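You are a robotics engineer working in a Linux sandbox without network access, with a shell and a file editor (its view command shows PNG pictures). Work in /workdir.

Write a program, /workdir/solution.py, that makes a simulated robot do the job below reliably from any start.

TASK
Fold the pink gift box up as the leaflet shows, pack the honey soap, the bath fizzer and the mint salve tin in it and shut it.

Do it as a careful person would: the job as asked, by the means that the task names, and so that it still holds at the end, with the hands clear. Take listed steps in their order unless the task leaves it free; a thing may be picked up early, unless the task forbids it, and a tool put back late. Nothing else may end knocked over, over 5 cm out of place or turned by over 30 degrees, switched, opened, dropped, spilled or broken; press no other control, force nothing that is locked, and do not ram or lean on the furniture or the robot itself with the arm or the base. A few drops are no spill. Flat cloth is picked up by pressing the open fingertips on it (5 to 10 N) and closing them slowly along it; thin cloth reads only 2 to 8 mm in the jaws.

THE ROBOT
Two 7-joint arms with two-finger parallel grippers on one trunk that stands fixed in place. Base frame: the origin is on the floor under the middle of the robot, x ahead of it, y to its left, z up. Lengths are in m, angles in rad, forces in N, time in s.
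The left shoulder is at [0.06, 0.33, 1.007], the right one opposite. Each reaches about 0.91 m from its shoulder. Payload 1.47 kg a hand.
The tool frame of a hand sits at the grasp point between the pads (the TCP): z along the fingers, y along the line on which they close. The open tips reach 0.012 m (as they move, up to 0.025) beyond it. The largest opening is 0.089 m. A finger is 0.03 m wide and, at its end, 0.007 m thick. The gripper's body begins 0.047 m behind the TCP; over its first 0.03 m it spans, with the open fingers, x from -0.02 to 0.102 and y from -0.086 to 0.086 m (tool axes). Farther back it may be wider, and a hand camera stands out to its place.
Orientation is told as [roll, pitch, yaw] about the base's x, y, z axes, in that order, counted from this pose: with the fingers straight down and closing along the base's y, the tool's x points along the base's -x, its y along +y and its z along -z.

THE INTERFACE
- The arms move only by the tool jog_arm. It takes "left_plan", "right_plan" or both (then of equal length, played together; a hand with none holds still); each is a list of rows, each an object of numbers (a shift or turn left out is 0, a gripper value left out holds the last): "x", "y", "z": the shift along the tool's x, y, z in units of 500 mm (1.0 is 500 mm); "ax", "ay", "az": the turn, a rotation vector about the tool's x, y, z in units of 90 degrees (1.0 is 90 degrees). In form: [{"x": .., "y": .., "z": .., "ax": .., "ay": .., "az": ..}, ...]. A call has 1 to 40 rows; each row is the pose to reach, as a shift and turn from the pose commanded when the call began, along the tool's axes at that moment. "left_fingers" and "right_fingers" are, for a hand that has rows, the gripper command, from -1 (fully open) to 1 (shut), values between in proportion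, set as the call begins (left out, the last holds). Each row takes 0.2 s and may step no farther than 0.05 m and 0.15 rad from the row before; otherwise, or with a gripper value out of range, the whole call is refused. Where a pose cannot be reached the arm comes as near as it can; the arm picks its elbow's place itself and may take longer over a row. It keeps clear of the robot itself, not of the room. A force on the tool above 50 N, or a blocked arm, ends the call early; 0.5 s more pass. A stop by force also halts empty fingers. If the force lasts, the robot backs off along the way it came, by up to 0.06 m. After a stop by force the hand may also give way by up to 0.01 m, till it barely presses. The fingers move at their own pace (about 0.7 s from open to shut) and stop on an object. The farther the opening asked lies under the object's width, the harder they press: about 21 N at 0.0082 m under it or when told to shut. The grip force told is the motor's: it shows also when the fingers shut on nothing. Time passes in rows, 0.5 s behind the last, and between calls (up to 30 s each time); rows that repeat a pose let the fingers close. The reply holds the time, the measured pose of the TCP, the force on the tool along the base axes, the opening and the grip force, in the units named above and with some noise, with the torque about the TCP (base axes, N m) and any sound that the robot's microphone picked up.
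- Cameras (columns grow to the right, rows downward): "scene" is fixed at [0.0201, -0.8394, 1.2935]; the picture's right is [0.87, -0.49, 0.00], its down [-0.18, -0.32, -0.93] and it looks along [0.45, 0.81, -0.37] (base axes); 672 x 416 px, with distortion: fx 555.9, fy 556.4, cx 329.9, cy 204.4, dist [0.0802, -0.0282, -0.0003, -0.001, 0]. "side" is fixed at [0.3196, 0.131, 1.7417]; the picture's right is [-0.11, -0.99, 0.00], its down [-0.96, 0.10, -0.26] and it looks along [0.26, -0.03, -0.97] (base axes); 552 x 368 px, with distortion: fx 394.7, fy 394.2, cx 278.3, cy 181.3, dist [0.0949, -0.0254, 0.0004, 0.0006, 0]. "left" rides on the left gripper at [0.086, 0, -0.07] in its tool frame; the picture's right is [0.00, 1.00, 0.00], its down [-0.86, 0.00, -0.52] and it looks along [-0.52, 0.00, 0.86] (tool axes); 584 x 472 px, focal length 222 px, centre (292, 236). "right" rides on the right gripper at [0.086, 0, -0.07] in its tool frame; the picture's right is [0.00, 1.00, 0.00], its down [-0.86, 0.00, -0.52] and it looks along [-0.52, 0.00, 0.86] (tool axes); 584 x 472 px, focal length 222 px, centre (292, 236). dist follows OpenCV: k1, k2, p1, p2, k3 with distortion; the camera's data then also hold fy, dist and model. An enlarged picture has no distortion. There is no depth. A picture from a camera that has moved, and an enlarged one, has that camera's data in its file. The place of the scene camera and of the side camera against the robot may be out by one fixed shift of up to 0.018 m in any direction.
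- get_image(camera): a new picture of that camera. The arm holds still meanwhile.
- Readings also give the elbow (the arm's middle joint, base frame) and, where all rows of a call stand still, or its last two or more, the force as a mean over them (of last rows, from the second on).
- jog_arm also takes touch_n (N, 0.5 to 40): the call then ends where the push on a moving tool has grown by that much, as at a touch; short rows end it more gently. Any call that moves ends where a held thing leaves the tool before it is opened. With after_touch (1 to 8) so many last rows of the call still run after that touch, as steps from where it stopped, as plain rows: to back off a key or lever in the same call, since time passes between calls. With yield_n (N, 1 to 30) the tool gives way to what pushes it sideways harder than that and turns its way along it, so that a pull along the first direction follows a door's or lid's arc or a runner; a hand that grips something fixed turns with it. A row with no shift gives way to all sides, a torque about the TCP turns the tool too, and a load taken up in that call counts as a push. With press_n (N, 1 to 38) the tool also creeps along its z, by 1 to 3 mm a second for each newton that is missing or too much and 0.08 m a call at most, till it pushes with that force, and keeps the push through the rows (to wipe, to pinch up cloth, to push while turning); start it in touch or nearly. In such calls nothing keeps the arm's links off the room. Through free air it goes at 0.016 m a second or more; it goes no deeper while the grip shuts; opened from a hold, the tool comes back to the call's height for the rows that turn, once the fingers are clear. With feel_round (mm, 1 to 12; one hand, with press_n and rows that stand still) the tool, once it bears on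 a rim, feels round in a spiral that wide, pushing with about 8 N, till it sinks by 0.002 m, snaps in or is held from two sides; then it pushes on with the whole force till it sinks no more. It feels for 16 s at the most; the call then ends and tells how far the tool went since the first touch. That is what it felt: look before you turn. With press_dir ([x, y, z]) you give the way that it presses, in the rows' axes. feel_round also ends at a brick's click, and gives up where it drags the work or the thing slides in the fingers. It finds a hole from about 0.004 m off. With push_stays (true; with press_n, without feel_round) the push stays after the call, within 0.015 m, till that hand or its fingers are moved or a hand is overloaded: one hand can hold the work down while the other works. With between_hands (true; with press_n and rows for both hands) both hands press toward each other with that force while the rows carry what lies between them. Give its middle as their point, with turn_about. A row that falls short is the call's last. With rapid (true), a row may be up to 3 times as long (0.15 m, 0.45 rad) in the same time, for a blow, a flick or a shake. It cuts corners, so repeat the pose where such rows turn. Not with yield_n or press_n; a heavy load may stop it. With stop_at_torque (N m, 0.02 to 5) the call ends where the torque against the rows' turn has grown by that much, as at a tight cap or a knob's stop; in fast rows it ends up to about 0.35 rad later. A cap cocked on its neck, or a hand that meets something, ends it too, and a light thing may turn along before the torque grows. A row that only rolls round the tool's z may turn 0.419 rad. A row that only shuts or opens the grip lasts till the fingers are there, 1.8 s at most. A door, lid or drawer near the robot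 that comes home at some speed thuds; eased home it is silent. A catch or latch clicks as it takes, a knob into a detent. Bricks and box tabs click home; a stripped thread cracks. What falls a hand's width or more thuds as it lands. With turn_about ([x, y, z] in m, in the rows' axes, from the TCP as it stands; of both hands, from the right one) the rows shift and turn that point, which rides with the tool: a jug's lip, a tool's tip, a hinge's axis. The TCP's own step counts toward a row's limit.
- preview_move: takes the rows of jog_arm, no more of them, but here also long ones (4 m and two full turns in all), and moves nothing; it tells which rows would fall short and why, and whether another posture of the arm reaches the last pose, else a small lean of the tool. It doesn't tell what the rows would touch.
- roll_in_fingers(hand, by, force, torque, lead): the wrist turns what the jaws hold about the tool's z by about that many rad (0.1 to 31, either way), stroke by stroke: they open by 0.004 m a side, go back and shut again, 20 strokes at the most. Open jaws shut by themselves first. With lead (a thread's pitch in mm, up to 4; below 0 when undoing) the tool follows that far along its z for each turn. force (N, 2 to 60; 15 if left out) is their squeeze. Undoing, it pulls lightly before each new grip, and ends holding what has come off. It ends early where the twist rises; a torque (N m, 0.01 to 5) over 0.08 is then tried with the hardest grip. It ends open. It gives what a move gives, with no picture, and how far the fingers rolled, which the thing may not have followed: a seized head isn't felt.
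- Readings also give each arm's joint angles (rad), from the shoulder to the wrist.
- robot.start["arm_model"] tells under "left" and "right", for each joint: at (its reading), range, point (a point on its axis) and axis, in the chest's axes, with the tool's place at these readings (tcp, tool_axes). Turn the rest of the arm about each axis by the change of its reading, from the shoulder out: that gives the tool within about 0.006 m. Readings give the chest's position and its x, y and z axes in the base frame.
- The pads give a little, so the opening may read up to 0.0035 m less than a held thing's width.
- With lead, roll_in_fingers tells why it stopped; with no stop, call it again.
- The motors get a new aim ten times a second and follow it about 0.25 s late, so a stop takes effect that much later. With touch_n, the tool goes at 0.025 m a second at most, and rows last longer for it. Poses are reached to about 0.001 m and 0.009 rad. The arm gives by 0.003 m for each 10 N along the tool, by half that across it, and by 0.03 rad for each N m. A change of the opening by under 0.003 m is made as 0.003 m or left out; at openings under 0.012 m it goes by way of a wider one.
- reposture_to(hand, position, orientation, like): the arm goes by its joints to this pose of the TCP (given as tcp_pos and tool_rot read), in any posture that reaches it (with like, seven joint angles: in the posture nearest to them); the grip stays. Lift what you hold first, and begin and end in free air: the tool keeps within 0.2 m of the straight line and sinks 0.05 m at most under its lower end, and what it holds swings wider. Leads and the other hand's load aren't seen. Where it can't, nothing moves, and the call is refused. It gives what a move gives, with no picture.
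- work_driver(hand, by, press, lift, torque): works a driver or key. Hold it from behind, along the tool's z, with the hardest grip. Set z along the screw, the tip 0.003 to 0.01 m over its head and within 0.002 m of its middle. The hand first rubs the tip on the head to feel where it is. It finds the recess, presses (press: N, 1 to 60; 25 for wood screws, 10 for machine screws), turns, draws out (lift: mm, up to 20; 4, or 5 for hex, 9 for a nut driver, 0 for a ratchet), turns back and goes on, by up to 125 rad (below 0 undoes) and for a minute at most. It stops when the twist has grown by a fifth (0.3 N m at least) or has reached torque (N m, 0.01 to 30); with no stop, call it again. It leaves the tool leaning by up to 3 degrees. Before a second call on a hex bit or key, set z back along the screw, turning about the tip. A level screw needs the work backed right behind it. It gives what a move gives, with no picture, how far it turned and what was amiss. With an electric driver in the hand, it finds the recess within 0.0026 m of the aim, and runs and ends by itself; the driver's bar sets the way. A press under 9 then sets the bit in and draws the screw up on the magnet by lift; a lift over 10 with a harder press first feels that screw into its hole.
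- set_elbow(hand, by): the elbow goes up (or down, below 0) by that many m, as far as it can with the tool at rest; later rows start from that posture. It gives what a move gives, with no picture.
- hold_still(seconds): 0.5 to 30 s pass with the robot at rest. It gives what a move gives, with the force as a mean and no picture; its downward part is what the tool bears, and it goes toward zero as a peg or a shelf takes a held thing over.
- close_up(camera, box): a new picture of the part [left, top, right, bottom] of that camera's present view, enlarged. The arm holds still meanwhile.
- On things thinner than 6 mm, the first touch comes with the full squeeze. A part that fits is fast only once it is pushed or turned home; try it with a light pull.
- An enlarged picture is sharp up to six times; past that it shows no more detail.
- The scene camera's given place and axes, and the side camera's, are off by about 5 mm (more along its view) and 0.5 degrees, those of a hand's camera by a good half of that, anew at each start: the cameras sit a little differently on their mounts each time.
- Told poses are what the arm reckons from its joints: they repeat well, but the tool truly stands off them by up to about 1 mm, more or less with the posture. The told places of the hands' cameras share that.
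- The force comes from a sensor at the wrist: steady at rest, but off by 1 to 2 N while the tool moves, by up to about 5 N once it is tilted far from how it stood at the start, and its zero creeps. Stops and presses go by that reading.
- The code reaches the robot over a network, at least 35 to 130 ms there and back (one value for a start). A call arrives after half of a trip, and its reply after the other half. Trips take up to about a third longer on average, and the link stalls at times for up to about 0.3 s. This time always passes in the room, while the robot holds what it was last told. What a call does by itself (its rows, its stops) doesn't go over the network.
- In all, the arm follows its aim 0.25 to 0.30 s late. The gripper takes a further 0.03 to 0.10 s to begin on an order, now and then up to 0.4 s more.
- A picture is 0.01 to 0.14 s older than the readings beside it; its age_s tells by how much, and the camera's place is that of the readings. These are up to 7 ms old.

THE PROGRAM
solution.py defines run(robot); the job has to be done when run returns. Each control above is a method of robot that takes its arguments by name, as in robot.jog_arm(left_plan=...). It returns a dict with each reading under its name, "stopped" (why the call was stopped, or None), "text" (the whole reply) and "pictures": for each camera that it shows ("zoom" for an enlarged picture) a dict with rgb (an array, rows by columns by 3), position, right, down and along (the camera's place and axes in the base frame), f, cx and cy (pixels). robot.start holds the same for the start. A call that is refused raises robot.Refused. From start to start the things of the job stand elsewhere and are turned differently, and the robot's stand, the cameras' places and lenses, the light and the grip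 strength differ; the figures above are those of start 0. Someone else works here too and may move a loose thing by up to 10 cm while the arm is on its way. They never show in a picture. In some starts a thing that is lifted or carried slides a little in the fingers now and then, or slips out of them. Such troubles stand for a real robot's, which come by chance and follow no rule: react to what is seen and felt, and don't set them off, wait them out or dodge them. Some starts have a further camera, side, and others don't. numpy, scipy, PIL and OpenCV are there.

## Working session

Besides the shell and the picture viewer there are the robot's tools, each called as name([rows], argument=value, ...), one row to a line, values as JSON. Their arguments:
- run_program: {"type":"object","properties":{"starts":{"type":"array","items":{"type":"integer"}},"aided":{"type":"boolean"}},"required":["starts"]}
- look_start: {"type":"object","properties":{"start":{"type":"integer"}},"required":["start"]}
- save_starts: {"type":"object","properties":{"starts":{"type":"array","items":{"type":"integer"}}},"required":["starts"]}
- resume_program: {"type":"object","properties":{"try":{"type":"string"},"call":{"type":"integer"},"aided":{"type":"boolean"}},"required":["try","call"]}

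Start 0 reads:
time: 0.0
left_tcp_pos: [0.5034, 0.4228, 0.9748]
left_tool_rot: [0.0, -0.002, 0.0]
left_contact_force: [0.0, 0.0, 0.0]
left_moment: [0.0, 0.0, 0.0]
left_width: 0.0887
left_grasp_force: 0.0
left_joint angles: [-1.646, -0.304, 1.328, 2.075, 0.321, 1.161, 2.683]
left_elbow: [0.1169, 0.2589, 1.2899]
right_tcp_pos: [0.3894, -0.0418, 1.0591]
right_tool_rot: [0.0, 0.0, -0.002]
right_contact_force: [0.0, 0.0, 0.0]
right_moment: [0.0, 0.0, 0.0]
right_width: 0.0887
right_grasp_force: 0.0
right_joint angles: [0.651, -0.141, 0.063, 1.93, 0.009, 1.353, -2.429]
right_elbow: [0.0662, -0.3212, 1.3042]
chest position: [0.0001, -0.0, 1.0071]
chest axes: [[1.0, -0.0002, 0.0], [0.0002, 1.0, 0.0], [0.0, 0.0, 1.0]]
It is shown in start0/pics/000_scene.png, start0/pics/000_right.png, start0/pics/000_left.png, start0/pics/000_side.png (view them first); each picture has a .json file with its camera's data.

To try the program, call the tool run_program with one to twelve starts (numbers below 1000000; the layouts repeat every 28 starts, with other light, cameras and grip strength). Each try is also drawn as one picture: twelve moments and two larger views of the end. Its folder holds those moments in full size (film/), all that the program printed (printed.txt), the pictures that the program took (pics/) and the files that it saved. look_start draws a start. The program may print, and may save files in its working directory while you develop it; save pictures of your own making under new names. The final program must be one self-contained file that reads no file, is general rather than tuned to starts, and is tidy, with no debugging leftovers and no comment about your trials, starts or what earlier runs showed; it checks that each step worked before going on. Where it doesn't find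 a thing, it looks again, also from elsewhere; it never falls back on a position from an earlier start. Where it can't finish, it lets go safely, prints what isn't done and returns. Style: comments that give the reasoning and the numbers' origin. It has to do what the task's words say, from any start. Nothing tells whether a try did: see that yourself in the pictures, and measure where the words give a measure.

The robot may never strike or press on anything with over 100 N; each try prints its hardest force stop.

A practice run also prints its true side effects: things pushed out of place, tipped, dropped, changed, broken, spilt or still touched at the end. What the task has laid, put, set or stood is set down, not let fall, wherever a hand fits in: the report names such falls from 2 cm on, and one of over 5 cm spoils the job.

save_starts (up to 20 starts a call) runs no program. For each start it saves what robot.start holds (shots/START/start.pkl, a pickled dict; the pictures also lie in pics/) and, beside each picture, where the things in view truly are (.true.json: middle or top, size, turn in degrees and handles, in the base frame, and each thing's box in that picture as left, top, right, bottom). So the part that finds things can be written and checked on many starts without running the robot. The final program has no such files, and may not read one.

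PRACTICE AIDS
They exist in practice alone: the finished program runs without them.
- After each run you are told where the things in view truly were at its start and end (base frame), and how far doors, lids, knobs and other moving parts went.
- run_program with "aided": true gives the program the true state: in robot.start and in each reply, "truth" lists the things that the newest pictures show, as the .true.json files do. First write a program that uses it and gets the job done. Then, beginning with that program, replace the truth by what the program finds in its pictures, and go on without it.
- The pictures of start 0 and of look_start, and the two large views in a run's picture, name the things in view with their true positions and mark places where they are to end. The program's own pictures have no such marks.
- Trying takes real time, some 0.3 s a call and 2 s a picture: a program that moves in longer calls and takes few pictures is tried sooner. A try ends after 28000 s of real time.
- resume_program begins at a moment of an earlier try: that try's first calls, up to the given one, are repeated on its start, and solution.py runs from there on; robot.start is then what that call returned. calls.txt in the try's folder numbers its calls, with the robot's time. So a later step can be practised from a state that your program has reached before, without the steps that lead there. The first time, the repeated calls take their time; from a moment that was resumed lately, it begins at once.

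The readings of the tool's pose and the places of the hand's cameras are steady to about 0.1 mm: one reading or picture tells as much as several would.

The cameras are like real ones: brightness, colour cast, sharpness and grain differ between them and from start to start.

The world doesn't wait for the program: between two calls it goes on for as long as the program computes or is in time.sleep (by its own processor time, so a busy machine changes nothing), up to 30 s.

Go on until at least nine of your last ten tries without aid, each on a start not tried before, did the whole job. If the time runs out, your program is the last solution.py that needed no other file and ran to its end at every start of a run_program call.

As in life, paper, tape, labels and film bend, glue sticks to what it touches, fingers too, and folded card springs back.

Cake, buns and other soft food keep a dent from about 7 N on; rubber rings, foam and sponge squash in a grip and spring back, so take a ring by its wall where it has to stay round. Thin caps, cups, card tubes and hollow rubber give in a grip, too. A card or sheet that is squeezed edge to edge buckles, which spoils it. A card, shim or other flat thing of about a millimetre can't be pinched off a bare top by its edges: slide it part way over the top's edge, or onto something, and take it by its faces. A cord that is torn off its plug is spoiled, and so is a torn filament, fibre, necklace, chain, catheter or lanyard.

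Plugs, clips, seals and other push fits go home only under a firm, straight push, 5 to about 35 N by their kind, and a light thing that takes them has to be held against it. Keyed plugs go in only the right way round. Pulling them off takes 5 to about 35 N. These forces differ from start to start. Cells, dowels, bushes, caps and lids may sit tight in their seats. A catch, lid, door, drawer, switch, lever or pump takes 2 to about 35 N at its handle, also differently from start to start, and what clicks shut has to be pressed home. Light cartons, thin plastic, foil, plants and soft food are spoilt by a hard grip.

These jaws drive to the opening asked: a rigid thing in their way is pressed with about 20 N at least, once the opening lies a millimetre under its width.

```bash
cd /workdir; ls -laR . | head -60; nproc; free -g; python3 -V
```

```text
.:
total 16
drwxr-xr-x  4 agent agent 4096 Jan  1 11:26 .
drwxr-xr-x 22 root  root  4096 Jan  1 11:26 ..
drwxr-xr-x  2 agent agent 4096 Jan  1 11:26 pics
drwxr-xr-x  3 agent agent 4096 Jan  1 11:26 start0

./pics:
total 8
drwxr-xr-x 2 agent agent 4096 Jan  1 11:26 .
drwxr-xr-x 4 agent agent 4096 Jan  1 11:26 ..

./start0:
total 12
drwxr-xr-x 3 agent agent 4096 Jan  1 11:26 .
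drwxr-xr-x 4 agent agent 4096 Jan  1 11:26 ..
drwxr-xr-x 2 agent agent 4096 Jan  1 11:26 pics

./start0/pics:
total 1472
drwxr-xr-x 2 agent agent   4096 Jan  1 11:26 .
drwxr-xr-x 3 agent agent   4096 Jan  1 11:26 ..
-rw-r--r-- 1 agent agent    195 Jan  1  1970 000_left.json
-rw-r--r-- 1 agent agent 402709 Jan  1  1970 000_left.png
-rw-r--r-- 1 agent agent    197 Jan  1  1970 000_right.json
-rw-r--r-- 1 agent agent 405082 Jan  1  1970 000_right.png
-rw-r--r-- 1 agent agent    277 Jan  1  1970 000_scene.json
-rw-r--r-- 1 agent agent 347692 Jan  1  1970 000_scene.png
-rw-r--r-- 1 agent agent    275 Jan  1  1970 000_side.json
-rw-r--r-- 1 agent agent 323067 Jan  1  1970 000_side.png
2
               total        used        free      shared  buff/cache   available
Mem:               3           0           3           0           0           3
Swap:              0           0           0
Python 3.13.15
```

View /workdir/start0/pics/000_scene.png

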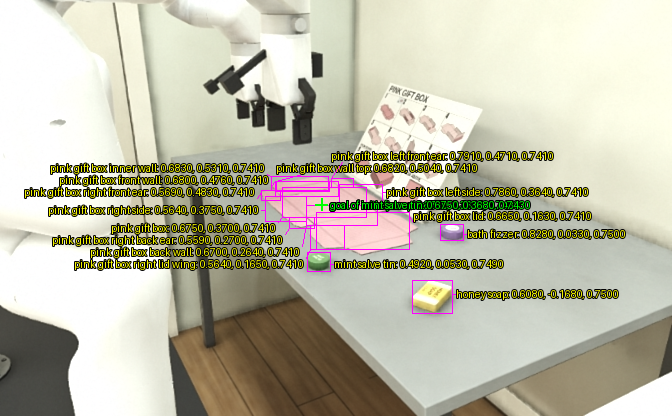

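View /workdir/start0/pics/000_right.png

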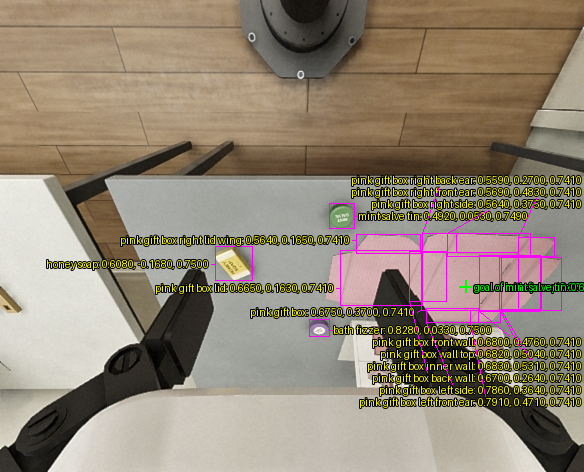

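View /workdir/start0/pics/000_left.png

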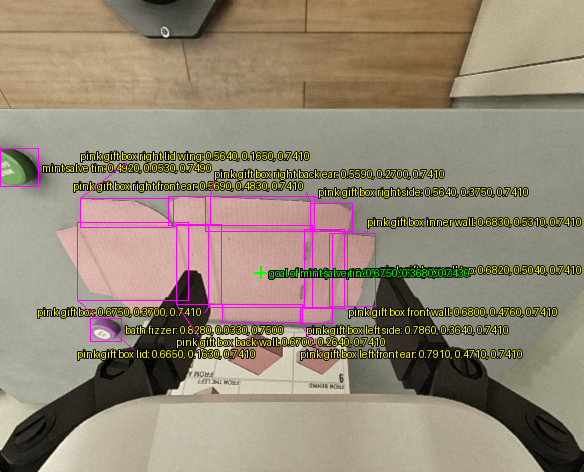

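View /workdir/start0/pics/000_side.png

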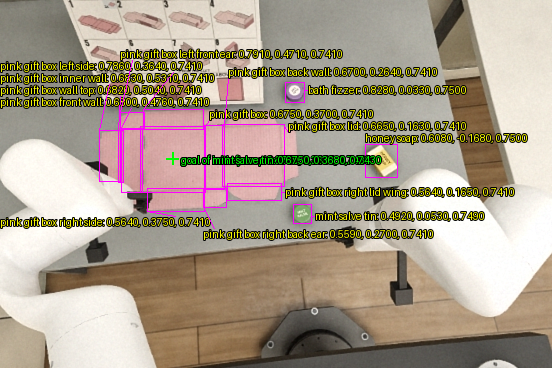

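save_starts(starts=[0,1,2,3,4,5,6,7,8,9,10,11,12,13,14,15,16,17,18,19])

```text
shots/0: start.pkl, pics/000_scene.true.json, pics/000_right.true.json, pics/000_left.true.json, pics/000_side.true.json
shots/1: start.pkl, pics/000_scene.true.json, pics/000_right.true.json, pics/000_left.true.json, pics/000_side.true.json
shots/2: start.pkl, pics/000_scene.true.json, pics/000_right.true.json, pics/000_left.true.json, pics/000_side.true.json
shots/3: start.pkl, pics/000_scene.true.json, pics/000_right.true.json, pics/000_left.true.json, pics/000_side.true.json
shots/4: start.pkl, pics/000_scene.true.json, pics/000_right.true.json, pics/000_left.true.json, pics/000_side.true.json
shots/5: start.pkl, pics/000_scene.true.json, pics/000_right.true.json, pics/000_left.true.json, pics/000_side.true.json
shots/6: start.pkl, pics/000_scene.true.json, pics/000_right.true.json, pics/000_left.true.json, pics/000_side.true.json
shots/7: start.pkl, pics/000_scene.true.json, pics/000_right.true.json, pics/000_left.true.json, pics/000_side.true.json
shots/8: start.pkl, pics/000_scene.true.json, pics/000_right.true.json, pics/000_left.true.json, pics/000_side.true.json
shots/9: start.pkl, pics/000_scene.true.json, pics/000_right.true.json, pics/000_left.true.json, pics/000_side.true.json
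shots/10: start.pkl, pics/000_scene.true.json, pics/000_right.true.json, pics/000_left.true.json, pics/000_side.true.json
shots/11: start.pkl, pics/000_scene.true.json, pics/000_right.true.json, pics/000_left.true.json, pics/000_side.true.json
shots/12: start.pkl, pics/000_scene.true.json, pics/000_right.true.json, pics/000_left.true.json, pics/000_side.true.json
shots/13: start.pkl, pics/000_scene.true.json, pics/000_right.true.json, pics/000_left.true.json, pics/000_side.true.json
shots/14: start.pkl, pics/000_scene.true.json, pics/000_right.true.json, pics/000_left.true.json, pics/000_side.true.json
shots/15: start.pkl, pics/000_scene.true.json, pics/000_right.true.json, pics/000_left.true.json, pics/000_side.true.json
shots/16: start.pkl, pics/000_scene.true.json, pics/000_right.true.json, pics/000_left.true.json, pics/000_side.true.json
shots/17: start.pkl, pics/000_scene.true.json, pics/000_right.true.json, pics/000_left.true.json, pics/000_side.true.json
shots/18: start.pkl, pics/000_scene.true.json, pics/000_right.true.json, pics/000_left.true.json, pics/000_side.true.json
shots/19: start.pkl, pics/000_scene.true.json, pics/000_right.true.json, pics/000_left.true.json, pics/000_side.true.json
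```

```bash
cd /workdir; cat start0/pics/*.json; pip list 2>/dev/null
```

```text
{"position": [0.4169, 0.4224, 1.0454], "right": [-0.0004, 1.0, 0.0004], "down": [0.8559, 0.0002, 0.5172], "along": [0.5172, 0.0006, -0.8559], "f": 221.7, "cx": 292.0, "cy": 236.0, "age_s": 0.099}{"position": [0.3025, -0.0431, 1.1304], "right": [0.001, 1.0, -0.0001], "down": [0.8564, -0.0008, 0.5163], "along": [0.5163, -0.0007, -0.8564], "f": 221.7, "cx": 292.0, "cy": 236.0, "age_s": 0.084}{"position": [0.0201, -0.8394, 1.2935], "right": [0.8736, -0.4866, 0.0], "down": [-0.1782, -0.3199, -0.9305], "along": [0.4528, 0.813, -0.3662], "f": 555.9, "cx": 329.9, "cy": 204.4, "fy": 556.4, "dist": [0.0802, -0.0282, -0.0003, -0.001, 0], "model": "radial", "age_s": 0.097}{"position": [0.3196, 0.131, 1.7417], "right": [-0.1062, -0.9943, 0.0], "down": [-0.961, 0.1027, -0.2568], "along": [0.2554, -0.0273, -0.9665], "f": 394.7, "cx": 278.3, "cy": 181.3, "fy": 394.2, "dist": [0.0949, -0.0254, 0.0004, 0.0006, 0], "model": "radial", "age_s": 0.087}
```

save_starts(starts=[20,21,22,23,24,25,26,27])

```text
shots/20: start.pkl, pics/000_scene.true.json, pics/000_right.true.json, pics/000_left.true.json, pics/000_side.true.json
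shots/21: start.pkl, pics/000_scene.true.json, pics/000_right.true.json, pics/000_left.true.json, pics/000_side.true.json
shots/22: start.pkl, pics/000_scene.true.json, pics/000_right.true.json, pics/000_left.true.json, pics/000_side.true.json
shots/23: start.pkl, pics/000_scene.true.json, pics/000_right.true.json, pics/000_left.true.json, pics/000_side.true.json
shots/24: start.pkl, pics/000_scene.true.json, pics/000_right.true.json, pics/000_left.true.json, pics/000_side.true.json
shots/25: start.pkl, pics/000_scene.true.json, pics/000_right.true.json, pics/000_left.true.json, pics/000_side.true.json
shots/26: start.pkl, pics/000_scene.true.json, pics/000_right.true.json, pics/000_left.true.json, pics/000_side.true.json
shots/27: start.pkl, pics/000_scene.true.json, pics/000_right.true.json, pics/000_left.true.json, pics/000_side.true.json
```

```bash
cd /workdir; ls -R shots/0 shots/1; cat shots/0/pics/000_side.true.json; python3 -c "
import pickle
s=pickle.load(open('shots/0/start.pkl','rb'))
for k,v in s.items():
    if k=='pictures':
        for c,p in v.items(): print(c,{a:(b if a!='rgb' else b.shape) for a,b in p.items()})
    else: print(k,v)
"; python3 -c "
import numpy,scipy,cv2,PIL; print(numpy.__version__,scipy.__version__,cv2.__version__,PIL.__version__)"; python3 -c "import matplotlib"; python3 -c "import mujoco"; which gcc g++
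```

```text
shots/0:
pics
start.pkl

shots/0/pics:
000_left.json
000_left.png
000_left.true.json
000_right.json
000_right.png
000_right.true.json
000_scene.json
000_scene.png
000_scene.true.json
000_side.json
000_side.png
000_side.true.json

shots/1:
pics
start.pkl

shots/1/pics:
000_left.json
000_left.png
000_left.true.json
000_right.json
000_right.png
000_right.true.json
000_scene.json
000_scene.png
000_scene.true.json
000_side.json
000_side.png
000_side.true.json
{"time_s": 0.0, "things": [{"name": "pink gift box", "centre": [0.675, 0.37, 0.741], "size": [0.173, 0.163, 0.003], "yaw": 177.0, "tilt": 0, "foot_top_z": [0.74, 0.743], "box": [140, 126, 205, 192]}, {"name": "honey soap", "centre": [0.608, -0.168, 0.75], "size": [0.075, 0.046, 0.02], "yaw": -153.0, "tilt": 0, "foot_top_z": [0.74, 0.76], "box": [365, 144, 397, 177]}, {"name": "pink gift box inside", "top": [0.675, 0.368, 0.743], "size": [0.146, 0.126], "yaw": 177.0}, {"name": "bath fizzer", "centre": [0.828, 0.033, 0.75], "size": [0.05, 0.05, 0.02], "yaw": 133.0, "tilt": 0, "foot_top_z": [0.74, 0.76], "box": [285, 82, 304, 102]}, {"name": "mint salve tin", "centre": [0.492, 0.053, 0.749], "size": [0.047, 0.047, 0.019], "yaw": -79.0, "tilt": 0, "foot_top_z": [0.74, 0.759], "box": [293, 204, 311, 223]}, {"name": "pink gift box right side", "centre": [0.564, 0.375, 0.741], "moves": "turns", "axis": [0.05, 1.0, 0.0], "pivot": [0.589, 0.374, 0.741], "now": 0.0, "shut_open": [90.0, 0.0], "box": [147, 188, 204, 211]}, {"name": "pink gift box right front ear", "centre": [0.569, 0.483, 0.741], "handles": [[0.575, 0.505, 0.741]], "moves": "turns", "axis": [1.0, -0.05, 0.0], "pivot": [0.567, 0.453, 0.741], "now": -0.0, "shut_open": [90.0, 0.0]}, {"name": "pink gift box right back ear", "centre": [0.559, 0.27, 0.741], "handles":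 [[0.562, 0.249, 0.741]], "moves": "turns", "axis": [-1.0, 0.05, 0.0], "pivot": [0.559, 0.297, 0.741], "now": 0.0, "shut_open": [90.0, 0.0], "box": [203, 188, 226, 207]}, {"name": "pink gift box front wall", "centre": [0.68, 0.476, 0.741], "moves": "turns", "axis": [1.0, -0.05, 0.0], "pivot": [0.679, 0.451, 0.741], "now": -0.0, "shut_open": [90.0, 0.0], "box": [121, 128, 142, 192]}, {"name": "pink gift box wall top", "centre": [0.682, 0.504, 0.741], "moves": "turns", "axis": [1.0, -0.05, 0.0], "pivot": [0.682, 0.5, 0.741], "now": -0.0, "shut_open": [90.0, 0.0], "box": [118, 130, 123, 182]}, {"name": "pink gift box inner wall", "centre": [0.683, 0.531, 0.741], "handles": [[0.684, 0.547, 0.741]], "moves": "turns", "axis": [1.0, -0.05, 0.0], "pivot": [0.682, 0.507, 0.741], "now": 0.0, "shut_open": [90.0, 0.0], "box": [99, 130, 120, 181]}, {"name": "pink gift box back wall", "centre": [0.67, 0.264, 0.741], "moves": "turns", "axis": [-1.0, 0.05, 0.0], "pivot": [0.671, 0.288, 0.741], "now": -0.0, "shut_open": [90.0, 0.0], "box": [204, 125, 224, 189]}, {"name": "pink gift box right lid wing", "centre": [0.564, 0.165, 0.741], "handles": [[0.549, 0.154, 0.741]], "moves": "turns", "axis": [0.05, 1.0, 0.0], "pivot": [0.583, 0.167, 0.741], "now": 0.0, "shut_open": [90.0, 0.0], "box": [227, 183, 281, 200]}, {"name": "pink gift box left side", "centre": [0.786, 0.364, 0.741], "moves": "turns", "axis": [-0.05, -1.0, 0.0], "pivot": [0.761, 0.365, 0.741], "now": 0.0, "shut_open": [90.0, 0.0], "box": [143, 109, 203, 129]}, {"name": "pink gift box left front ear", "centre": [0.791, 0.471, 0.741], "handles": [[0.783, 0.495, 0.741]], "moves": "turns", "axis": [1.0, -0.05, 0.0], "pivot": [0.79, 0.442, 0.741], "now": -0.0, "shut_open": [90.0, 0.0], "box": [120, 112, 144, 129]}, {"name": "pink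 gift box lid", "centre": [0.665, 0.163, 0.741], "moves": "turns", "axis": [-1.0, 0.05, 0.0], "pivot": [0.668, 0.239, 0.741], "now": 0.0, "shut_open": [90.0, 0.0], "box": [222, 124, 284, 186]}]}stopped None
text time: 0.0
left_tcp_pos: [0.5034, 0.4228, 0.9748]
left_tool_rot: [0.0, -0.002, 0.0]
left_contact_force: [0.0, 0.0, 0.0]
left_moment: [0.0, 0.0, 0.0]
left_width: 0.0887
left_grasp_force: 0.0
left_joint angles: [-1.646, -0.304, 1.328, 2.075, 0.321, 1.161, 2.683]
left_elbow: [0.1169, 0.2589, 1.2899]
right_tcp_pos: [0.3894, -0.0418, 1.0591]
right_tool_rot: [0.0, 0.0, -0.002]
right_contact_force: [0.0, 0.0, 0.0]
right_moment: [0.0, 0.0, 0.0]
right_width: 0.0887
right_grasp_force: 0.0
right_joint angles: [0.651, -0.141, 0.063, 1.93, 0.009, 1.353, -2.429]
right_elbow: [0.0662, -0.3212, 1.3042]
chest position: [0.0001, -0.0, 1.0071]
chest axes: [[1.0, -0.0002, 0.0], [0.0002, 1.0, 0.0], [0.0, 0.0, 1.0]]
time 0.0
left_tcp_pos [0.5034, 0.4228, 0.9748]
left_tool_rot [0.0, -0.002, 0.0]
left_contact_force [0.0, 0.0, 0.0]
left_moment [0.0, 0.0, 0.0]
left_width 0.0887
left_grasp_force 0.0
left_joint angles [-1.646, -0.304, 1.328, 2.075, 0.321, 1.161, 2.683]
left_elbow [0.1169, 0.2589, 1.2899]
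right_tcp_pos [0.3894, -0.0418, 1.0591]
right_tool_rot [0.0, 0.0, -0.002]
right_contact_force [0.0, 0.0, 0.0]
right_moment [0.0, 0.0, 0.0]
right_width 0.0887
right_grasp_force 0.0
right_joint angles [0.651, -0.141, 0.063, 1.93, 0.009, 1.353, -2.429]
right_elbow [0.0662, -0.3212, 1.3042]
chest position [0.0001, -0.0, 1.0071]
chest axes [[1.0, -0.0002, 0.0], [0.0002, 1.0, 0.0], [0.0, 0.0, 1.0]]
scene {'position': array([ 0.0201, -0.8394,  1.2935]), 'right': array([ 0.8736, -0.4866,  0.    ]), 'down': array([-0.1782, -0.3199, -0.9305]), 'along': array([ 0.4528,  0.813 , -0.3662]), 'f': 555.9, 'cx': 329.9, 'cy': 204.4, 'fy': 556.4, 'dist': array([ 0.0802, -0.0282, -0.0003, -0.001 ,  0.    ]), 'model': 'radial', 'age_s': 0.097, 'rgb': (416, 672, 3)}
right {'position': array([ 0.3025, -0.0431,  1.1304]), 'right': array([ 1.e-03,  1.e+00, -1.e-04]), 'down': array([ 8.564e-01, -8.000e-04,  5.163e-01]), 'along': array([ 5.163e-01, -7.000e-04, -8.564e-01]), 'f': 221.7, 'cx': 292.0, 'cy': 236.0, 'age_s': 0.084, 'rgb': (472, 584, 3)}
left {'position': array([0.4169, 0.4224, 1.0454]), 'right': array([-4.e-04,  1.e+00,  4.e-04]), 'down': array([8.559e-01, 2.000e-04, 5.172e-01]), 'along': array([ 5.172e-01,  6.000e-04, -8.559e-01]), 'f': 221.7, 'cx': 292.0, 'cy': 236.0, 'age_s': 0.099, 'rgb': (472, 584, 3)}
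side {'position': array([0.3196, 0.131 , 1.7417]), 'right': array([-0.1062, -0.9943,  0.    ]), 'down': array([-0.961 ,  0.1027, -0.2568]), 'along': array([ 0.2554, -0.0273, -0.9665]), 'f': 394.7, 'cx': 278.3, 'cy': 181.3, 'fy': 394.2, 'dist': array([ 0.0949, -0.0254,  0.0004,  0.0006,  0.    ]), 'model': 'radial', 'age_s': 0.087, 'rgb': (368, 552, 3)}
arm_model {'left': {'at': [-1.6455, -0.30281, 1.32854, 2.07485, 0.32114, 1.15995, 2.68222], 'range': [[-3.05433, 3.05433], [-2.02458, 2.05949], [-3.05433, 3.05433], [-0.05236, 3.15905], [-3.05433, 3.05433], [-1.65806, 3.10669], [-3.05433, 3.05433]], 'point': [[0.06, 0.33, 0.0], [0.06, 0.33, 0.0], [0.0665, 0.2429, 0.2797], [0.1164, 0.2586, 0.2834], [0.4351, 0.3891, 0.2144], [0.4351, 0.3891, 0.2144], [0.5033, 0.4229, 0.1175]], 'axis': [[0.0, 0.0, -1.0], [-0.9972, -0.0746, 0.0], [-0.0223, 0.2974, -0.9545], [-0.3084, 0.9061, 0.2895], [-0.822, -0.407, 0.3983], [-0.4437, 0.8962, 0.0001], [-0.001, -0.0006, 1.0]], 'slides': [False, False, False, False, False, False, False], 'tcp': [0.5034, 0.423, -0.0323], 'tool_axes': [[-1.0, -0.0004, -0.001], [-0.0004, 1.0, 0.0006], [0.001, 0.0006, -1.0]]}, 'right': {'at': [0.65066, -0.1419, 0.06283, 1.93121, 0.0096, 1.35211, -2.42967], 'range': [[-3.05433, 3.05433], [-2.02458, 2.05949], [-3.05433, 3.05433], [-0.05236, 3.15905], [-3.05433, 3.05433], [-1.65806, 3.10669], [-3.05433, 3.05433]], 'point': [[0.06, -0.33, 0.0], [0.06, -0.33, 0.0], [0.027, -0.3551, 0.2901], [0.0663, -0.3211, 0.2975], [0.3319, -0.0914, 0.2988], [0.3319, -0.0914, 0.2988], [0.3895, -0.0418, 0.2018]], 'axis': [[0.0, 0.0, 1.0], [-0.6057, 0.7957, 0.0], [-0.1125, -0.0857, 0.99], [-0.654, 0.7564, -0.0089], [0.7397, 0.637, -0.217], [-0.6525, 0.7578, 0.0004], [-0.0003, 0.0003, -1.0]], 'slides': [False, False, False, False, False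, False, False], 'tcp': [0.3894, -0.0417, 0.052], 'tool_axes': [[-1.0, 0.001, 0.0003], [0.001, 1.0, 0.0003], [-0.0003, 0.0003, -1.0]]}}
2.3.5 1.16.1 4.12.0 12.3.0Traceback (most recent call last):
  File "<string>", line 1, in <module>
    import matplotlib
ModuleNotFoundError: No module named 'matplotlib'
which: no gcc in (/usr/local/sbin:/usr/local/bin:/usr/sbin:/usr/bin:/sbin:/bin)
which: no g++ in (/usr/local/sbin:/usr/local/bin:/usr/sbin:/usr/bin:/sbin:/bin)
```

```bash
cd /workdir; mkdir -p dev; cat > dev/survey.py <<'E'
import pickle, json, glob, numpy as np, cv2
for s in range(28):
    st=pickle.load(open(f'shots/{s}/start.pkl','rb'))
    th={}
    for f in glob.glob(f'shots/{s}/pics/*.true.json'):
        for t in json.load(open(f))['things']: th[t['name']]=t
    b=th.get('pink gift box')
    print(s,list(st['pictures']), 'L',st['left_tcp_pos'],'R',st['right_tcp_pos'],'chest',st['chest position'])
    for n,t in th.items():
        if 'size' in t: print('    ',n,t.get('centre',t.get('top')),t['size'],t['yaw'])
    print('    ',[n.replace('pink gift box ','') for n,t in th.items() if 'size' not in t])
ims=[]
for s in range(28):
    im=cv2.imread(f'shots/{s}/pics/000_scene.png'); im=cv2.resize(im,(480,300)); cv2.putText(im,str(s),(5,25),0,0.9,(0,0,255),2); ims.append(im)
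for k in range(2):
    sub=ims[k*16:(k+1)*16]
    while len(sub)%4: sub.append(np.zeros_like(ims[0]))
    cv2.imwrite(f'dev/scenes{k}.png',np.vstack([np.hstack(sub[i:i+4]) for i in range(0,len(sub),4)]))
E
python3 dev/survey.py
```

```text
0 ['scene', 'right', 'left', 'side'] L [0.5034, 0.4228, 0.9748] R [0.3894, -0.0418, 1.0591] chest [0.0001, -0.0, 1.0071]
     pink gift box [0.675, 0.37, 0.741] [0.173, 0.163, 0.003] 177.0
     honey soap [0.608, -0.168, 0.75] [0.075, 0.046, 0.02] -153.0
     pink gift box inside [0.675, 0.368, 0.743] [0.146, 0.126] 177.0
     bath fizzer [0.828, 0.033, 0.75] [0.05, 0.05, 0.02] 133.0
     mint salve tin [0.492, 0.053, 0.749] [0.047, 0.047, 0.019] -79.0
     ['right side', 'right front ear', 'right back ear', 'front wall', 'wall top', 'inner wall', 'back wall', 'right lid wing', 'left side', 'left front ear', 'lid']
1 ['scene', 'right', 'left', 'side'] L [0.3829, 0.0801, 1.0557] R [0.3958, -0.2401, 1.0834] chest [-0.0001, -0.0001, 1.0069]
     pink gift box [0.523, 0.028, 0.741] [0.173, 0.163, 0.003] 48.0
     honey soap [0.464, -0.256, 0.75] [0.075, 0.046, 0.02] 178.0
     pink gift box inside [0.521, 0.029, 0.743] [0.146, 0.126] 48.0
     bath fizzer [0.59, -0.232, 0.75] [0.05, 0.05, 0.02] 134.0
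     mint salve tin [0.558, -0.333, 0.749] [0.047, 0.047, 0.019] -94.0
     ['back wall', 'left back ear', 'left lid wing', 'lid', 'left side', 'right back ear', 'right lid wing', 'lid flap', 'right side', 'left front ear', 'front wall']
2 ['scene', 'right', 'left', 'side'] L [0.3959, 0.2397, 1.0654] R [0.4297, -0.1719, 1.0204] chest [0.0001, 0.0, 1.0071]
     pink gift box [0.614, 0.183, 0.741] [0.173, 0.163, 0.003] 31.0
     honey soap [0.49, -0.191, 0.75] [0.075, 0.046, 0.02] 27.0
     pink gift box inside [0.613, 0.185, 0.743] [0.146, 0.126] 31.0
     bath fizzer [0.809, -0.039, 0.75] [0.05, 0.05, 0.02] 98.0
     mint salve tin [0.473, 0.011, 0.749] [0.047, 0.047, 0.019] -44.0
     ['left back ear', 'left lid wing', 'lid', 'back wall', 'left side', 'left front ear', 'lid flap', 'right lid wing', 'right back ear', 'inner wall', 'wall top']
3 ['scene', 'right', 'left', 'side'] L [0.4617, 0.2682, 1.0124] R [0.4345, -0.1584, 0.9915] chest [-0.0, -0.0001, 1.007]
     pink gift box [0.568, 0.19, 0.741] [0.173, 0.163, 0.003] 51.0
     honey soap [0.633, -0.13, 0.75] [0.075, 0.046, 0.02] 81.0
     pink gift box inside [0.566, 0.192, 0.743] [0.146, 0.126] 51.0
     bath fizzer [0.541, -0.274, 0.75] [0.05, 0.05, 0.02] -53.0
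     mint salve tin [0.548, -0.064, 0.749] [0.047, 0.047, 0.019] -116.0
     ['back wall', 'lid', 'left back ear', 'right back ear', 'left lid wing', 'right lid wing', 'left side', 'lid flap', 'right side', 'left front ear', 'front wall']
4 ['scene', 'right', 'left', 'side'] L [0.4168, 0.2013, 1.076] R [0.4467, -0.1216, 1.0087] chest [-0.0001, -0.0001, 1.0069]
     pink gift box [0.524, 0.24, 0.741] [0.173, 0.163, 0.003] -13.0
     honey soap [0.407, -0.045, 0.75] [0.075, 0.046, 0.02] -23.0
     pink gift box inside [0.524, 0.241, 0.743] [0.146, 0.126] -13.0
     bath fizzer [0.59, -0.07, 0.75] [0.05, 0.05, 0.02] -1.0
     mint salve tin [0.454, -0.175, 0.749] [0.047, 0.047, 0.019] 126.0
     ['left front ear', 'inner wall', 'left side', 'front wall', 'wall top', 'left back ear', 'back wall', 'right front ear', 'right side', 'right back ear', 'left lid wing']
5 ['scene', 'right', 'left', 'side'] L [0.4014, 0.2304, 1.0716] R [0.4825, -0.2299, 0.9909] chest [-0.0, 0.0001, 1.007]
     pink gift box [0.58, 0.18, 0.741] [0.173, 0.163, 0.003] -21.0
     honey soap [0.601, -0.079, 0.75] [0.075, 0.046, 0.02] 67.0
     pink gift box inside [0.581, 0.181, 0.743] [0.146, 0.126] -21.0
     bath fizzer [0.53, -0.171, 0.75] [0.05, 0.05, 0.02] -113.0
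     mint salve tin [0.699, -0.148, 0.749] [0.047, 0.047, 0.019] 121.0
     ['left side', 'left front ear', 'left back ear', 'inner wall', 'wall top', 'front wall', 'back wall', 'right front ear', 'left lid wing', 'lid', 'right side']
6 ['scene', 'right', 'left', 'side'] L [0.5519, 0.3194, 1.0199] R [0.3785, -0.5717, 1.0735] chest [-0.0001, -0.0002, 1.007]
     pink gift box [0.595, 0.24, 0.741] [0.173, 0.163, 0.003] -176.0
     honey soap [0.633, -0.139, 0.75] [0.075, 0.046, 0.02] 40.0
     pink gift box inside [0.595, 0.238, 0.743] [0.146, 0.126] -176.0
     bath fizzer [0.767, -0.129, 0.75] [0.05, 0.05, 0.02] 71.0
     mint salve tin [0.77, -0.043, 0.749] [0.047, 0.047, 0.019] 25.0
     ['front wall', 'wall top', 'right front ear', 'inner wall', 'right side', 'left front ear', 'left side', 'back wall', 'right back ear', 'left back ear', 'lid']
7 ['scene', 'right', 'left', 'side'] L [0.4798, 0.2357, 0.9831] R [0.5726, -0.2565, 1.001] chest [0.0001, 0.0001, 1.0069]
     pink gift box [0.618, 0.179, 0.741] [0.173, 0.163, 0.003] -19.0
     honey soap [0.438, -0.136, 0.75] [0.075, 0.046, 0.02] 27.0
     pink gift box inside [0.619, 0.181, 0.743] [0.146, 0.126] -19.0
     bath fizzer [0.785, -0.076, 0.75] [0.05, 0.05, 0.02] -57.0
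     mint salve tin [0.611, -0.102, 0.749] [0.047, 0.047, 0.019] 132.0
     ['left side', 'left back ear', 'left front ear', 'back wall', 'front wall', 'wall top', 'left lid wing', 'inner wall', 'lid', 'right side', 'right back ear']
8 ['scene', 'right', 'left', 'side'] L [0.3678, 0.1346, 1.0765] R [0.43, -0.1718, 1.0752] chest [-0.0001, 0.0, 1.007]
     pink gift box [0.537, 0.123, 0.741] [0.173, 0.163, 0.003] 12.0
     honey soap [0.546, -0.166, 0.75] [0.075, 0.046, 0.02] -160.0
     pink gift box inside [0.537, 0.124, 0.743] [0.146, 0.126] 12.0
     bath fizzer [0.775, -0.144, 0.75] [0.05, 0.05, 0.02] -23.0
     mint salve tin [0.762, -0.037, 0.749] [0.047, 0.047, 0.019] -95.0
     ['left side', 'left back ear', 'left front ear', 'back wall', 'left lid wing', 'inner wall', 'wall top', 'front wall', 'lid', 'right side', 'right back ear']
9 ['scene', 'right', 'left', 'side'] L [0.4089, 0.2168, 1.0805] R [0.4999, -0.1049, 1.0471] chest [-0.0, 0.0, 1.007]
     pink gift box [0.678, 0.324, 0.741] [0.173, 0.163, 0.003] 33.0
     honey soap [0.589, -0.122, 0.75] [0.075, 0.046, 0.02] -77.0
     pink gift box inside [0.677, 0.325, 0.743] [0.146, 0.126] 33.0
     bath fizzer [0.723, -0.143, 0.75] [0.05, 0.05, 0.02] 131.0
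     mint salve tin [0.62, -0.032, 0.749] [0.047, 0.047, 0.019] -67.0
     ['left back ear', 'left side', 'left front ear', 'left lid wing', 'back wall']
10 ['scene', 'right', 'left', 'side'] L [0.3658, 0.2833, 1.0759] R [0.444, -0.1321, 1.0036] chest [0.0001, 0.0001, 1.007]
     pink gift box [0.523, 0.258, 0.741] [0.173, 0.163, 0.003] -8.0
     honey soap [0.79, -0.087, 0.75] [0.075, 0.046, 0.02] -171.0
     pink gift box inside [0.523, 0.26, 0.743] [0.146, 0.126] -8.0
     bath fizzer [0.522, -0.067, 0.75] [0.05, 0.05, 0.02] -91.0
     mint salve tin [0.614, 0.027, 0.749] [0.047, 0.047, 0.019] -169.0
     ['left side', 'left back ear', 'inner wall', 'left front ear', 'wall top', 'back wall', 'front wall', 'left lid wing', 'right front ear', 'lid', 'right side']
11 ['scene', 'right', 'left', 'side'] L [0.5104, 0.419, 1.016] R [0.4915, -0.0896, 1.0801] chest [-0.0, -0.0001, 1.007]
     pink gift box [0.605, 0.283, 0.741] [0.173, 0.163, 0.003] 8.0
     honey soap [0.596, -0.03, 0.75] [0.075, 0.046, 0.02] -136.0
     pink gift box inside [0.605, 0.285, 0.743] [0.146, 0.126] 8.0
     bath fizzer [0.733, -0.054, 0.75] [0.05, 0.05, 0.02] 33.0
     mint salve tin [0.502, 0.063, 0.749] [0.047, 0.047, 0.019] 123.0
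     ['left back ear', 'left lid wing', 'back wall', 'lid', 'left side', 'lid flap', 'right lid wing', 'right back ear', 'right side', 'left front ear', 'front wall']
12 ['scene', 'right', 'left', 'side'] L [0.461, 0.2005, 1.0296] R [0.4232, -0.1865, 1.0291] chest [0.0, 0.0, 1.0069]
     pink gift box [0.597, 0.195, 0.741] [0.173, 0.163, 0.003] -35.0
     honey soap [0.513, -0.072, 0.75] [0.075, 0.046, 0.02] 137.0
     pink gift box inside [0.598, 0.196, 0.743] [0.146, 0.126] -35.0
     bath fizzer [0.418, -0.231, 0.75] [0.05, 0.05, 0.02] 62.0
     mint salve tin [0.662, -0.069, 0.749] [0.047, 0.047, 0.019] -36.0
     ['left front ear', 'left side', 'front wall', 'wall top', 'inner wall', 'left back ear', 'back wall', 'right front ear', 'right side', 'left lid wing', 'right back ear']
13 ['scene', 'right', 'left', 'side'] L [0.456, 0.249, 1.0743] R [0.4494, -0.1097, 0.9783] chest [-0.0001, 0.0002, 1.007]
     pink gift box [0.635, 0.327, 0.741] [0.173, 0.163, 0.003] 19.0
     honey soap [0.566, 0.001, 0.75] [0.075, 0.046, 0.02] 93.0
     pink gift box inside [0.634, 0.329, 0.743] [0.146, 0.126] 19.0
     bath fizzer [0.765, -0.069, 0.75] [0.05, 0.05, 0.02] -72.0
     mint salve tin [0.644, -0.172, 0.749] [0.047, 0.047, 0.019] -78.0
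     ['left side', 'left front ear', 'left back ear', 'front wall', 'wall top', 'back wall', 'left lid wing', 'inner wall', 'lid']
14 ['scene', 'right', 'left', 'side'] L [0.4509, 0.1057, 1.036] R [0.3727, -0.2745, 1.0713] chest [-0.0001, -0.0, 1.0069]
     pink gift box [0.643, 0.063, 0.741] [0.173, 0.163, 0.003] 34.0
     honey soap [0.585, -0.335, 0.75] [0.075, 0.046, 0.02] 94.0
     pink gift box inside [0.642, 0.065, 0.743] [0.146, 0.126] 34.0
     bath fizzer [0.517, -0.131, 0.75] [0.05, 0.05, 0.02] 59.0
     mint salve tin [0.616, -0.194, 0.749] [0.047, 0.047, 0.019] 143.0
     ['left back ear', 'left lid wing', 'back wall', 'left side', 'lid', 'lid flap', 'right lid wing', 'left front ear', 'right back ear', 'front wall', 'right side']
15 ['scene', 'right', 'left', 'side'] L [0.4416, 0.1376, 1.0347] R [0.3972, -0.2363, 1.0832] chest [-0.0, -0.0001, 1.0072]
     pink gift box [0.566, 0.034, 0.741] [0.173, 0.163, 0.003] -15.0
     honey soap [0.509, -0.253, 0.75] [0.075, 0.046, 0.02] -142.0
     pink gift box inside [0.567, 0.035, 0.743] [0.146, 0.126] -15.0
     bath fizzer [0.744, -0.252, 0.75] [0.05, 0.05, 0.02] 139.0
     mint salve tin [0.813, -0.101, 0.749] [0.047, 0.047, 0.019] -97.0
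     ['left back ear', 'left side', 'left lid wing', 'back wall', 'left front ear', 'lid', 'front wall', 'inner wall', 'wall top', 'right back ear', 'right side']
16 ['scene', 'right', 'left', 'side'] L [0.4329, 0.1631, 1.0751] R [0.538, -0.2943, 0.9898] chest [0.0001, -0.0001, 1.007]
     pink gift box [0.566, 0.139, 0.741] [0.173, 0.163, 0.003] 12.0
     honey soap [0.52, -0.14, 0.75] [0.075, 0.046, 0.02] 80.0
     pink gift box inside [0.566, 0.141, 0.743] [0.146, 0.126] 12.0
     bath fizzer [0.673, -0.241, 0.75] [0.05, 0.05, 0.02] -62.0
     mint salve tin [0.627, -0.12, 0.749] [0.047, 0.047, 0.019] 15.0
     ['left side', 'left back ear', 'back wall', 'left front ear', 'left lid wing', 'inner wall', 'lid', 'front wall', 'wall top', 'right side', 'right back ear']
17 ['scene', 'right', 'left', 'side'] L [0.3932, 0.2437, 1.081] R [0.4031, -0.5365, 1.0526] chest [-0.0001, 0.0002, 1.007]
     pink gift box [0.568, 0.246, 0.741] [0.173, 0.163, 0.003] 34.0
     honey soap [0.515, 0.003, 0.75] [0.075, 0.046, 0.02] -160.0
     pink gift box inside [0.567, 0.247, 0.743] [0.146, 0.126] 34.0
     bath fizzer [0.721, 0.029, 0.75] [0.05, 0.05, 0.02] 16.0
     mint salve tin [0.644, -0.013, 0.749] [0.047, 0.047, 0.019] -6.0
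     ['left back ear', 'left side', 'left lid wing', 'back wall', 'lid', 'left front ear', 'front wall', 'lid flap', 'right back ear', 'right lid wing', 'wall top']
18 ['scene', 'right', 'left', 'side'] L [0.4429, 0.1336, 1.0563] R [0.3836, -0.2587, 1.0816] chest [0.0, -0.0, 1.0072]
     pink gift box [0.592, 0.163, 0.741] [0.173, 0.163, 0.003] -23.0
     honey soap [0.675, -0.091, 0.75] [0.075, 0.046, 0.02] 8.0
     pink gift box inside [0.592, 0.164, 0.743] [0.146, 0.126] -23.0
     bath fizzer [0.528, -0.261, 0.75] [0.05, 0.05, 0.02] -96.0
     mint salve tin [0.775, -0.297, 0.749] [0.047, 0.047, 0.019] 30.0
     ['left front ear', 'left side', 'front wall', 'wall top', 'inner wall', 'left back ear', 'back wall', 'right front ear', 'right side', 'left lid wing', 'right back ear']
19 ['scene', 'right', 'left', 'side'] L [0.4495, 0.1085, 0.9806] R [0.4231, -0.1881, 1.0571] chest [-0.0002, -0.0001, 1.0069]
     pink gift box [0.529, 0.098, 0.741] [0.173, 0.163, 0.003] 20.0
     honey soap [0.581, -0.289, 0.75] [0.075, 0.046, 0.02] 162.0
     pink gift box inside [0.528, 0.099, 0.743] [0.146, 0.126] 20.0
     bath fizzer [0.541, -0.165, 0.75] [0.05, 0.05, 0.02] -106.0
     mint salve tin [0.716, -0.234, 0.749] [0.047, 0.047, 0.019] 100.0
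     ['left side', 'left back ear', 'back wall', 'left front ear', 'front wall', 'left lid wing', 'lid', 'right side', 'wall top', 'right back ear', 'inner wall']
20 ['scene', 'right', 'left', 'side'] L [0.4104, 0.2139, 1.0442] R [0.4161, -0.2029, 1.0653] chest [-0.0, 0.0001, 1.007]
     pink gift box [0.625, 0.191, 0.741] [0.173, 0.163, 0.003] 56.0
     honey soap [0.61, -0.262, 0.75] [0.075, 0.046, 0.02] -15.0
     pink gift box inside [0.624, 0.192, 0.743] [0.146, 0.126] 56.0
     bath fizzer [0.512, -0.127, 0.75] [0.05, 0.05, 0.02] -163.0
     mint salve tin [0.635, -0.094, 0.749] [0.047, 0.047, 0.019] -40.0
     ['left lid wing', 'left back ear', 'lid', 'back wall', 'lid flap', 'left side', 'right lid wing', 'right back ear', 'right side', 'left front ear', 'front wall']
21 ['scene', 'right', 'left', 'side'] L [0.4716, 0.2495, 1.0203] R [0.4369, -0.1532, 1.0041] chest [-0.0001, -0.0, 1.007]
     pink gift box [0.644, 0.172, 0.741] [0.173, 0.163, 0.003] -12.0
     honey soap [0.576, -0.08, 0.75] [0.075, 0.046, 0.02] -40.0
     pink gift box inside [0.644, 0.174, 0.743] [0.146, 0.126] -12.0
     bath fizzer [0.717, -0.033, 0.75] [0.05, 0.05, 0.02] -143.0
     mint salve tin [0.68, -0.135, 0.749] [0.047, 0.047, 0.019] 132.0
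     ['left side', 'left back ear', 'left front ear', 'left lid wing', 'back wall', 'inner wall', 'front wall', 'wall top', 'lid', 'right side', 'right back ear']
22 ['scene', 'right', 'left', 'side'] L [0.457, 0.0757, 1.0467] R [0.499, -0.2468, 0.977] chest [0.0001, 0.0001, 1.0071]
     pink gift box [0.523, 0.077, 0.741] [0.173, 0.163, 0.003] 44.0
     honey soap [0.507, -0.35, 0.75] [0.075, 0.046, 0.02] -22.0
     pink gift box inside [0.522, 0.078, 0.743] [0.146, 0.126] 44.0
     bath fizzer [0.742, -0.081, 0.75] [0.05, 0.05, 0.02] 164.0
     mint salve tin [0.697, -0.313, 0.749] [0.047, 0.047, 0.019] 92.0
     ['left front ear', 'left side', 'back wall', 'left back ear', 'inner wall', 'front wall', 'right side', 'wall top', 'lid', 'right back ear', 'left lid wing']
23 ['scene', 'right', 'left', 'side'] L [0.404, 0.2238, 1.0687] R [0.4273, -0.1772, 1.0743] chest [-0.0001, 0.0002, 1.0069]
     pink gift box [0.588, 0.177, 0.741] [0.173, 0.163, 0.003] -9.0
     honey soap [0.439, -0.063, 0.75] [0.075, 0.046, 0.02] 56.0
     pink gift box inside [0.589, 0.179, 0.743] [0.146, 0.126] -9.0
     bath fizzer [0.521, -0.196, 0.75] [0.05, 0.05, 0.02] -8.0
     mint salve tin [0.562, -0.119, 0.749] [0.047, 0.047, 0.019] 64.0
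     ['left side', 'left back ear', 'left front ear', 'back wall', 'left lid wing', 'front wall', 'wall top', 'inner wall', 'lid', 'right side']
24 ['scene', 'right', 'left', 'side'] L [0.4418, 0.1377, 0.9813] R [0.393, -0.2445, 1.0517] chest [0.0001, 0.0001, 1.0071]
     pink gift box [0.675, 0.1, 0.741] [0.173, 0.163, 0.003] 20.0
     honey soap [0.575, -0.22, 0.75] [0.075, 0.046, 0.02] 106.0
     pink gift box inside [0.674, 0.102, 0.743] [0.146, 0.126] 20.0
     bath fizzer [0.752, -0.244, 0.75] [0.05, 0.05, 0.02] -11.0
     mint salve tin [0.539, -0.1, 0.749] [0.047, 0.047, 0.019] 161.0
     ['left back ear', 'left lid wing', 'left side', 'back wall', 'lid', 'left front ear', 'lid flap', 'front wall', 'right back ear', 'right lid wing', 'wall top']
25 ['scene', 'right', 'left', 'side'] L [0.4066, 0.2208, 1.0594] R [0.4456, -0.1253, 0.9786] chest [-0.0001, -0.0, 1.0071]
     pink gift box [0.512, 0.195, 0.741] [0.173, 0.163, 0.003] -21.0
     honey soap [0.649, -0.188, 0.75] [0.075, 0.046, 0.02] 54.0
     pink gift box inside [0.512, 0.197, 0.743] [0.146, 0.126] -21.0
     bath fizzer [0.48, -0.159, 0.75] [0.05, 0.05, 0.02] 103.0
     mint salve tin [0.575, -0.091, 0.749] [0.047, 0.047, 0.019] -56.0
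     ['inner wall', 'wall top', 'left side', 'front wall', 'right front ear', 'left front ear', 'left back ear', 'back wall', 'right side', 'left lid wing', 'lid']
26 ['scene', 'right', 'left', 'side'] L [0.4409, 0.1429, 1.0224] R [0.4067, -0.2205, 1.0816] chest [0.0001, 0.0, 1.0071]
     pink gift box [0.628, 0.089, 0.741] [0.173, 0.163, 0.003] -25.0
     honey soap [0.582, -0.148, 0.75] [0.075, 0.046, 0.02] -174.0
     pink gift box inside [0.629, 0.091, 0.743] [0.146, 0.126] -25.0
     bath fizzer [0.737, -0.327, 0.75] [0.05, 0.05, 0.02] 74.0
     mint salve tin [0.81, 0.023, 0.749] [0.047, 0.047, 0.019] -172.0
     ['left side', 'left front ear', 'left back ear', 'front wall', 'wall top', 'inner wall', 'back wall', 'left lid wing', 'right side', 'lid', 'right front ear']
27 ['scene', 'right', 'left', 'side'] L [0.4525, 0.234, 1.0026] R [0.4068, -0.2198, 1.082] chest [0.0001, -0.0001, 1.0072]
     pink gift box [0.52, 0.173, 0.741] [0.173, 0.163, 0.003] 1.0
     honey soap [0.566, -0.104, 0.75] [0.075, 0.046, 0.02] -111.0
     pink gift box inside [0.52, 0.174, 0.743] [0.146, 0.126] 1.0
     bath fizzer [0.718, -0.147, 0.75] [0.05, 0.05, 0.02] -57.0
     mint salve tin [0.442, -0.128, 0.749] [0.047, 0.047, 0.019] 114.0
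     ['left back ear', 'left side', 'back wall', 'left lid wing', 'lid', 'left front ear', 'front wall', 'right back ear', 'right side', 'wall top', 'right lid wing']
```

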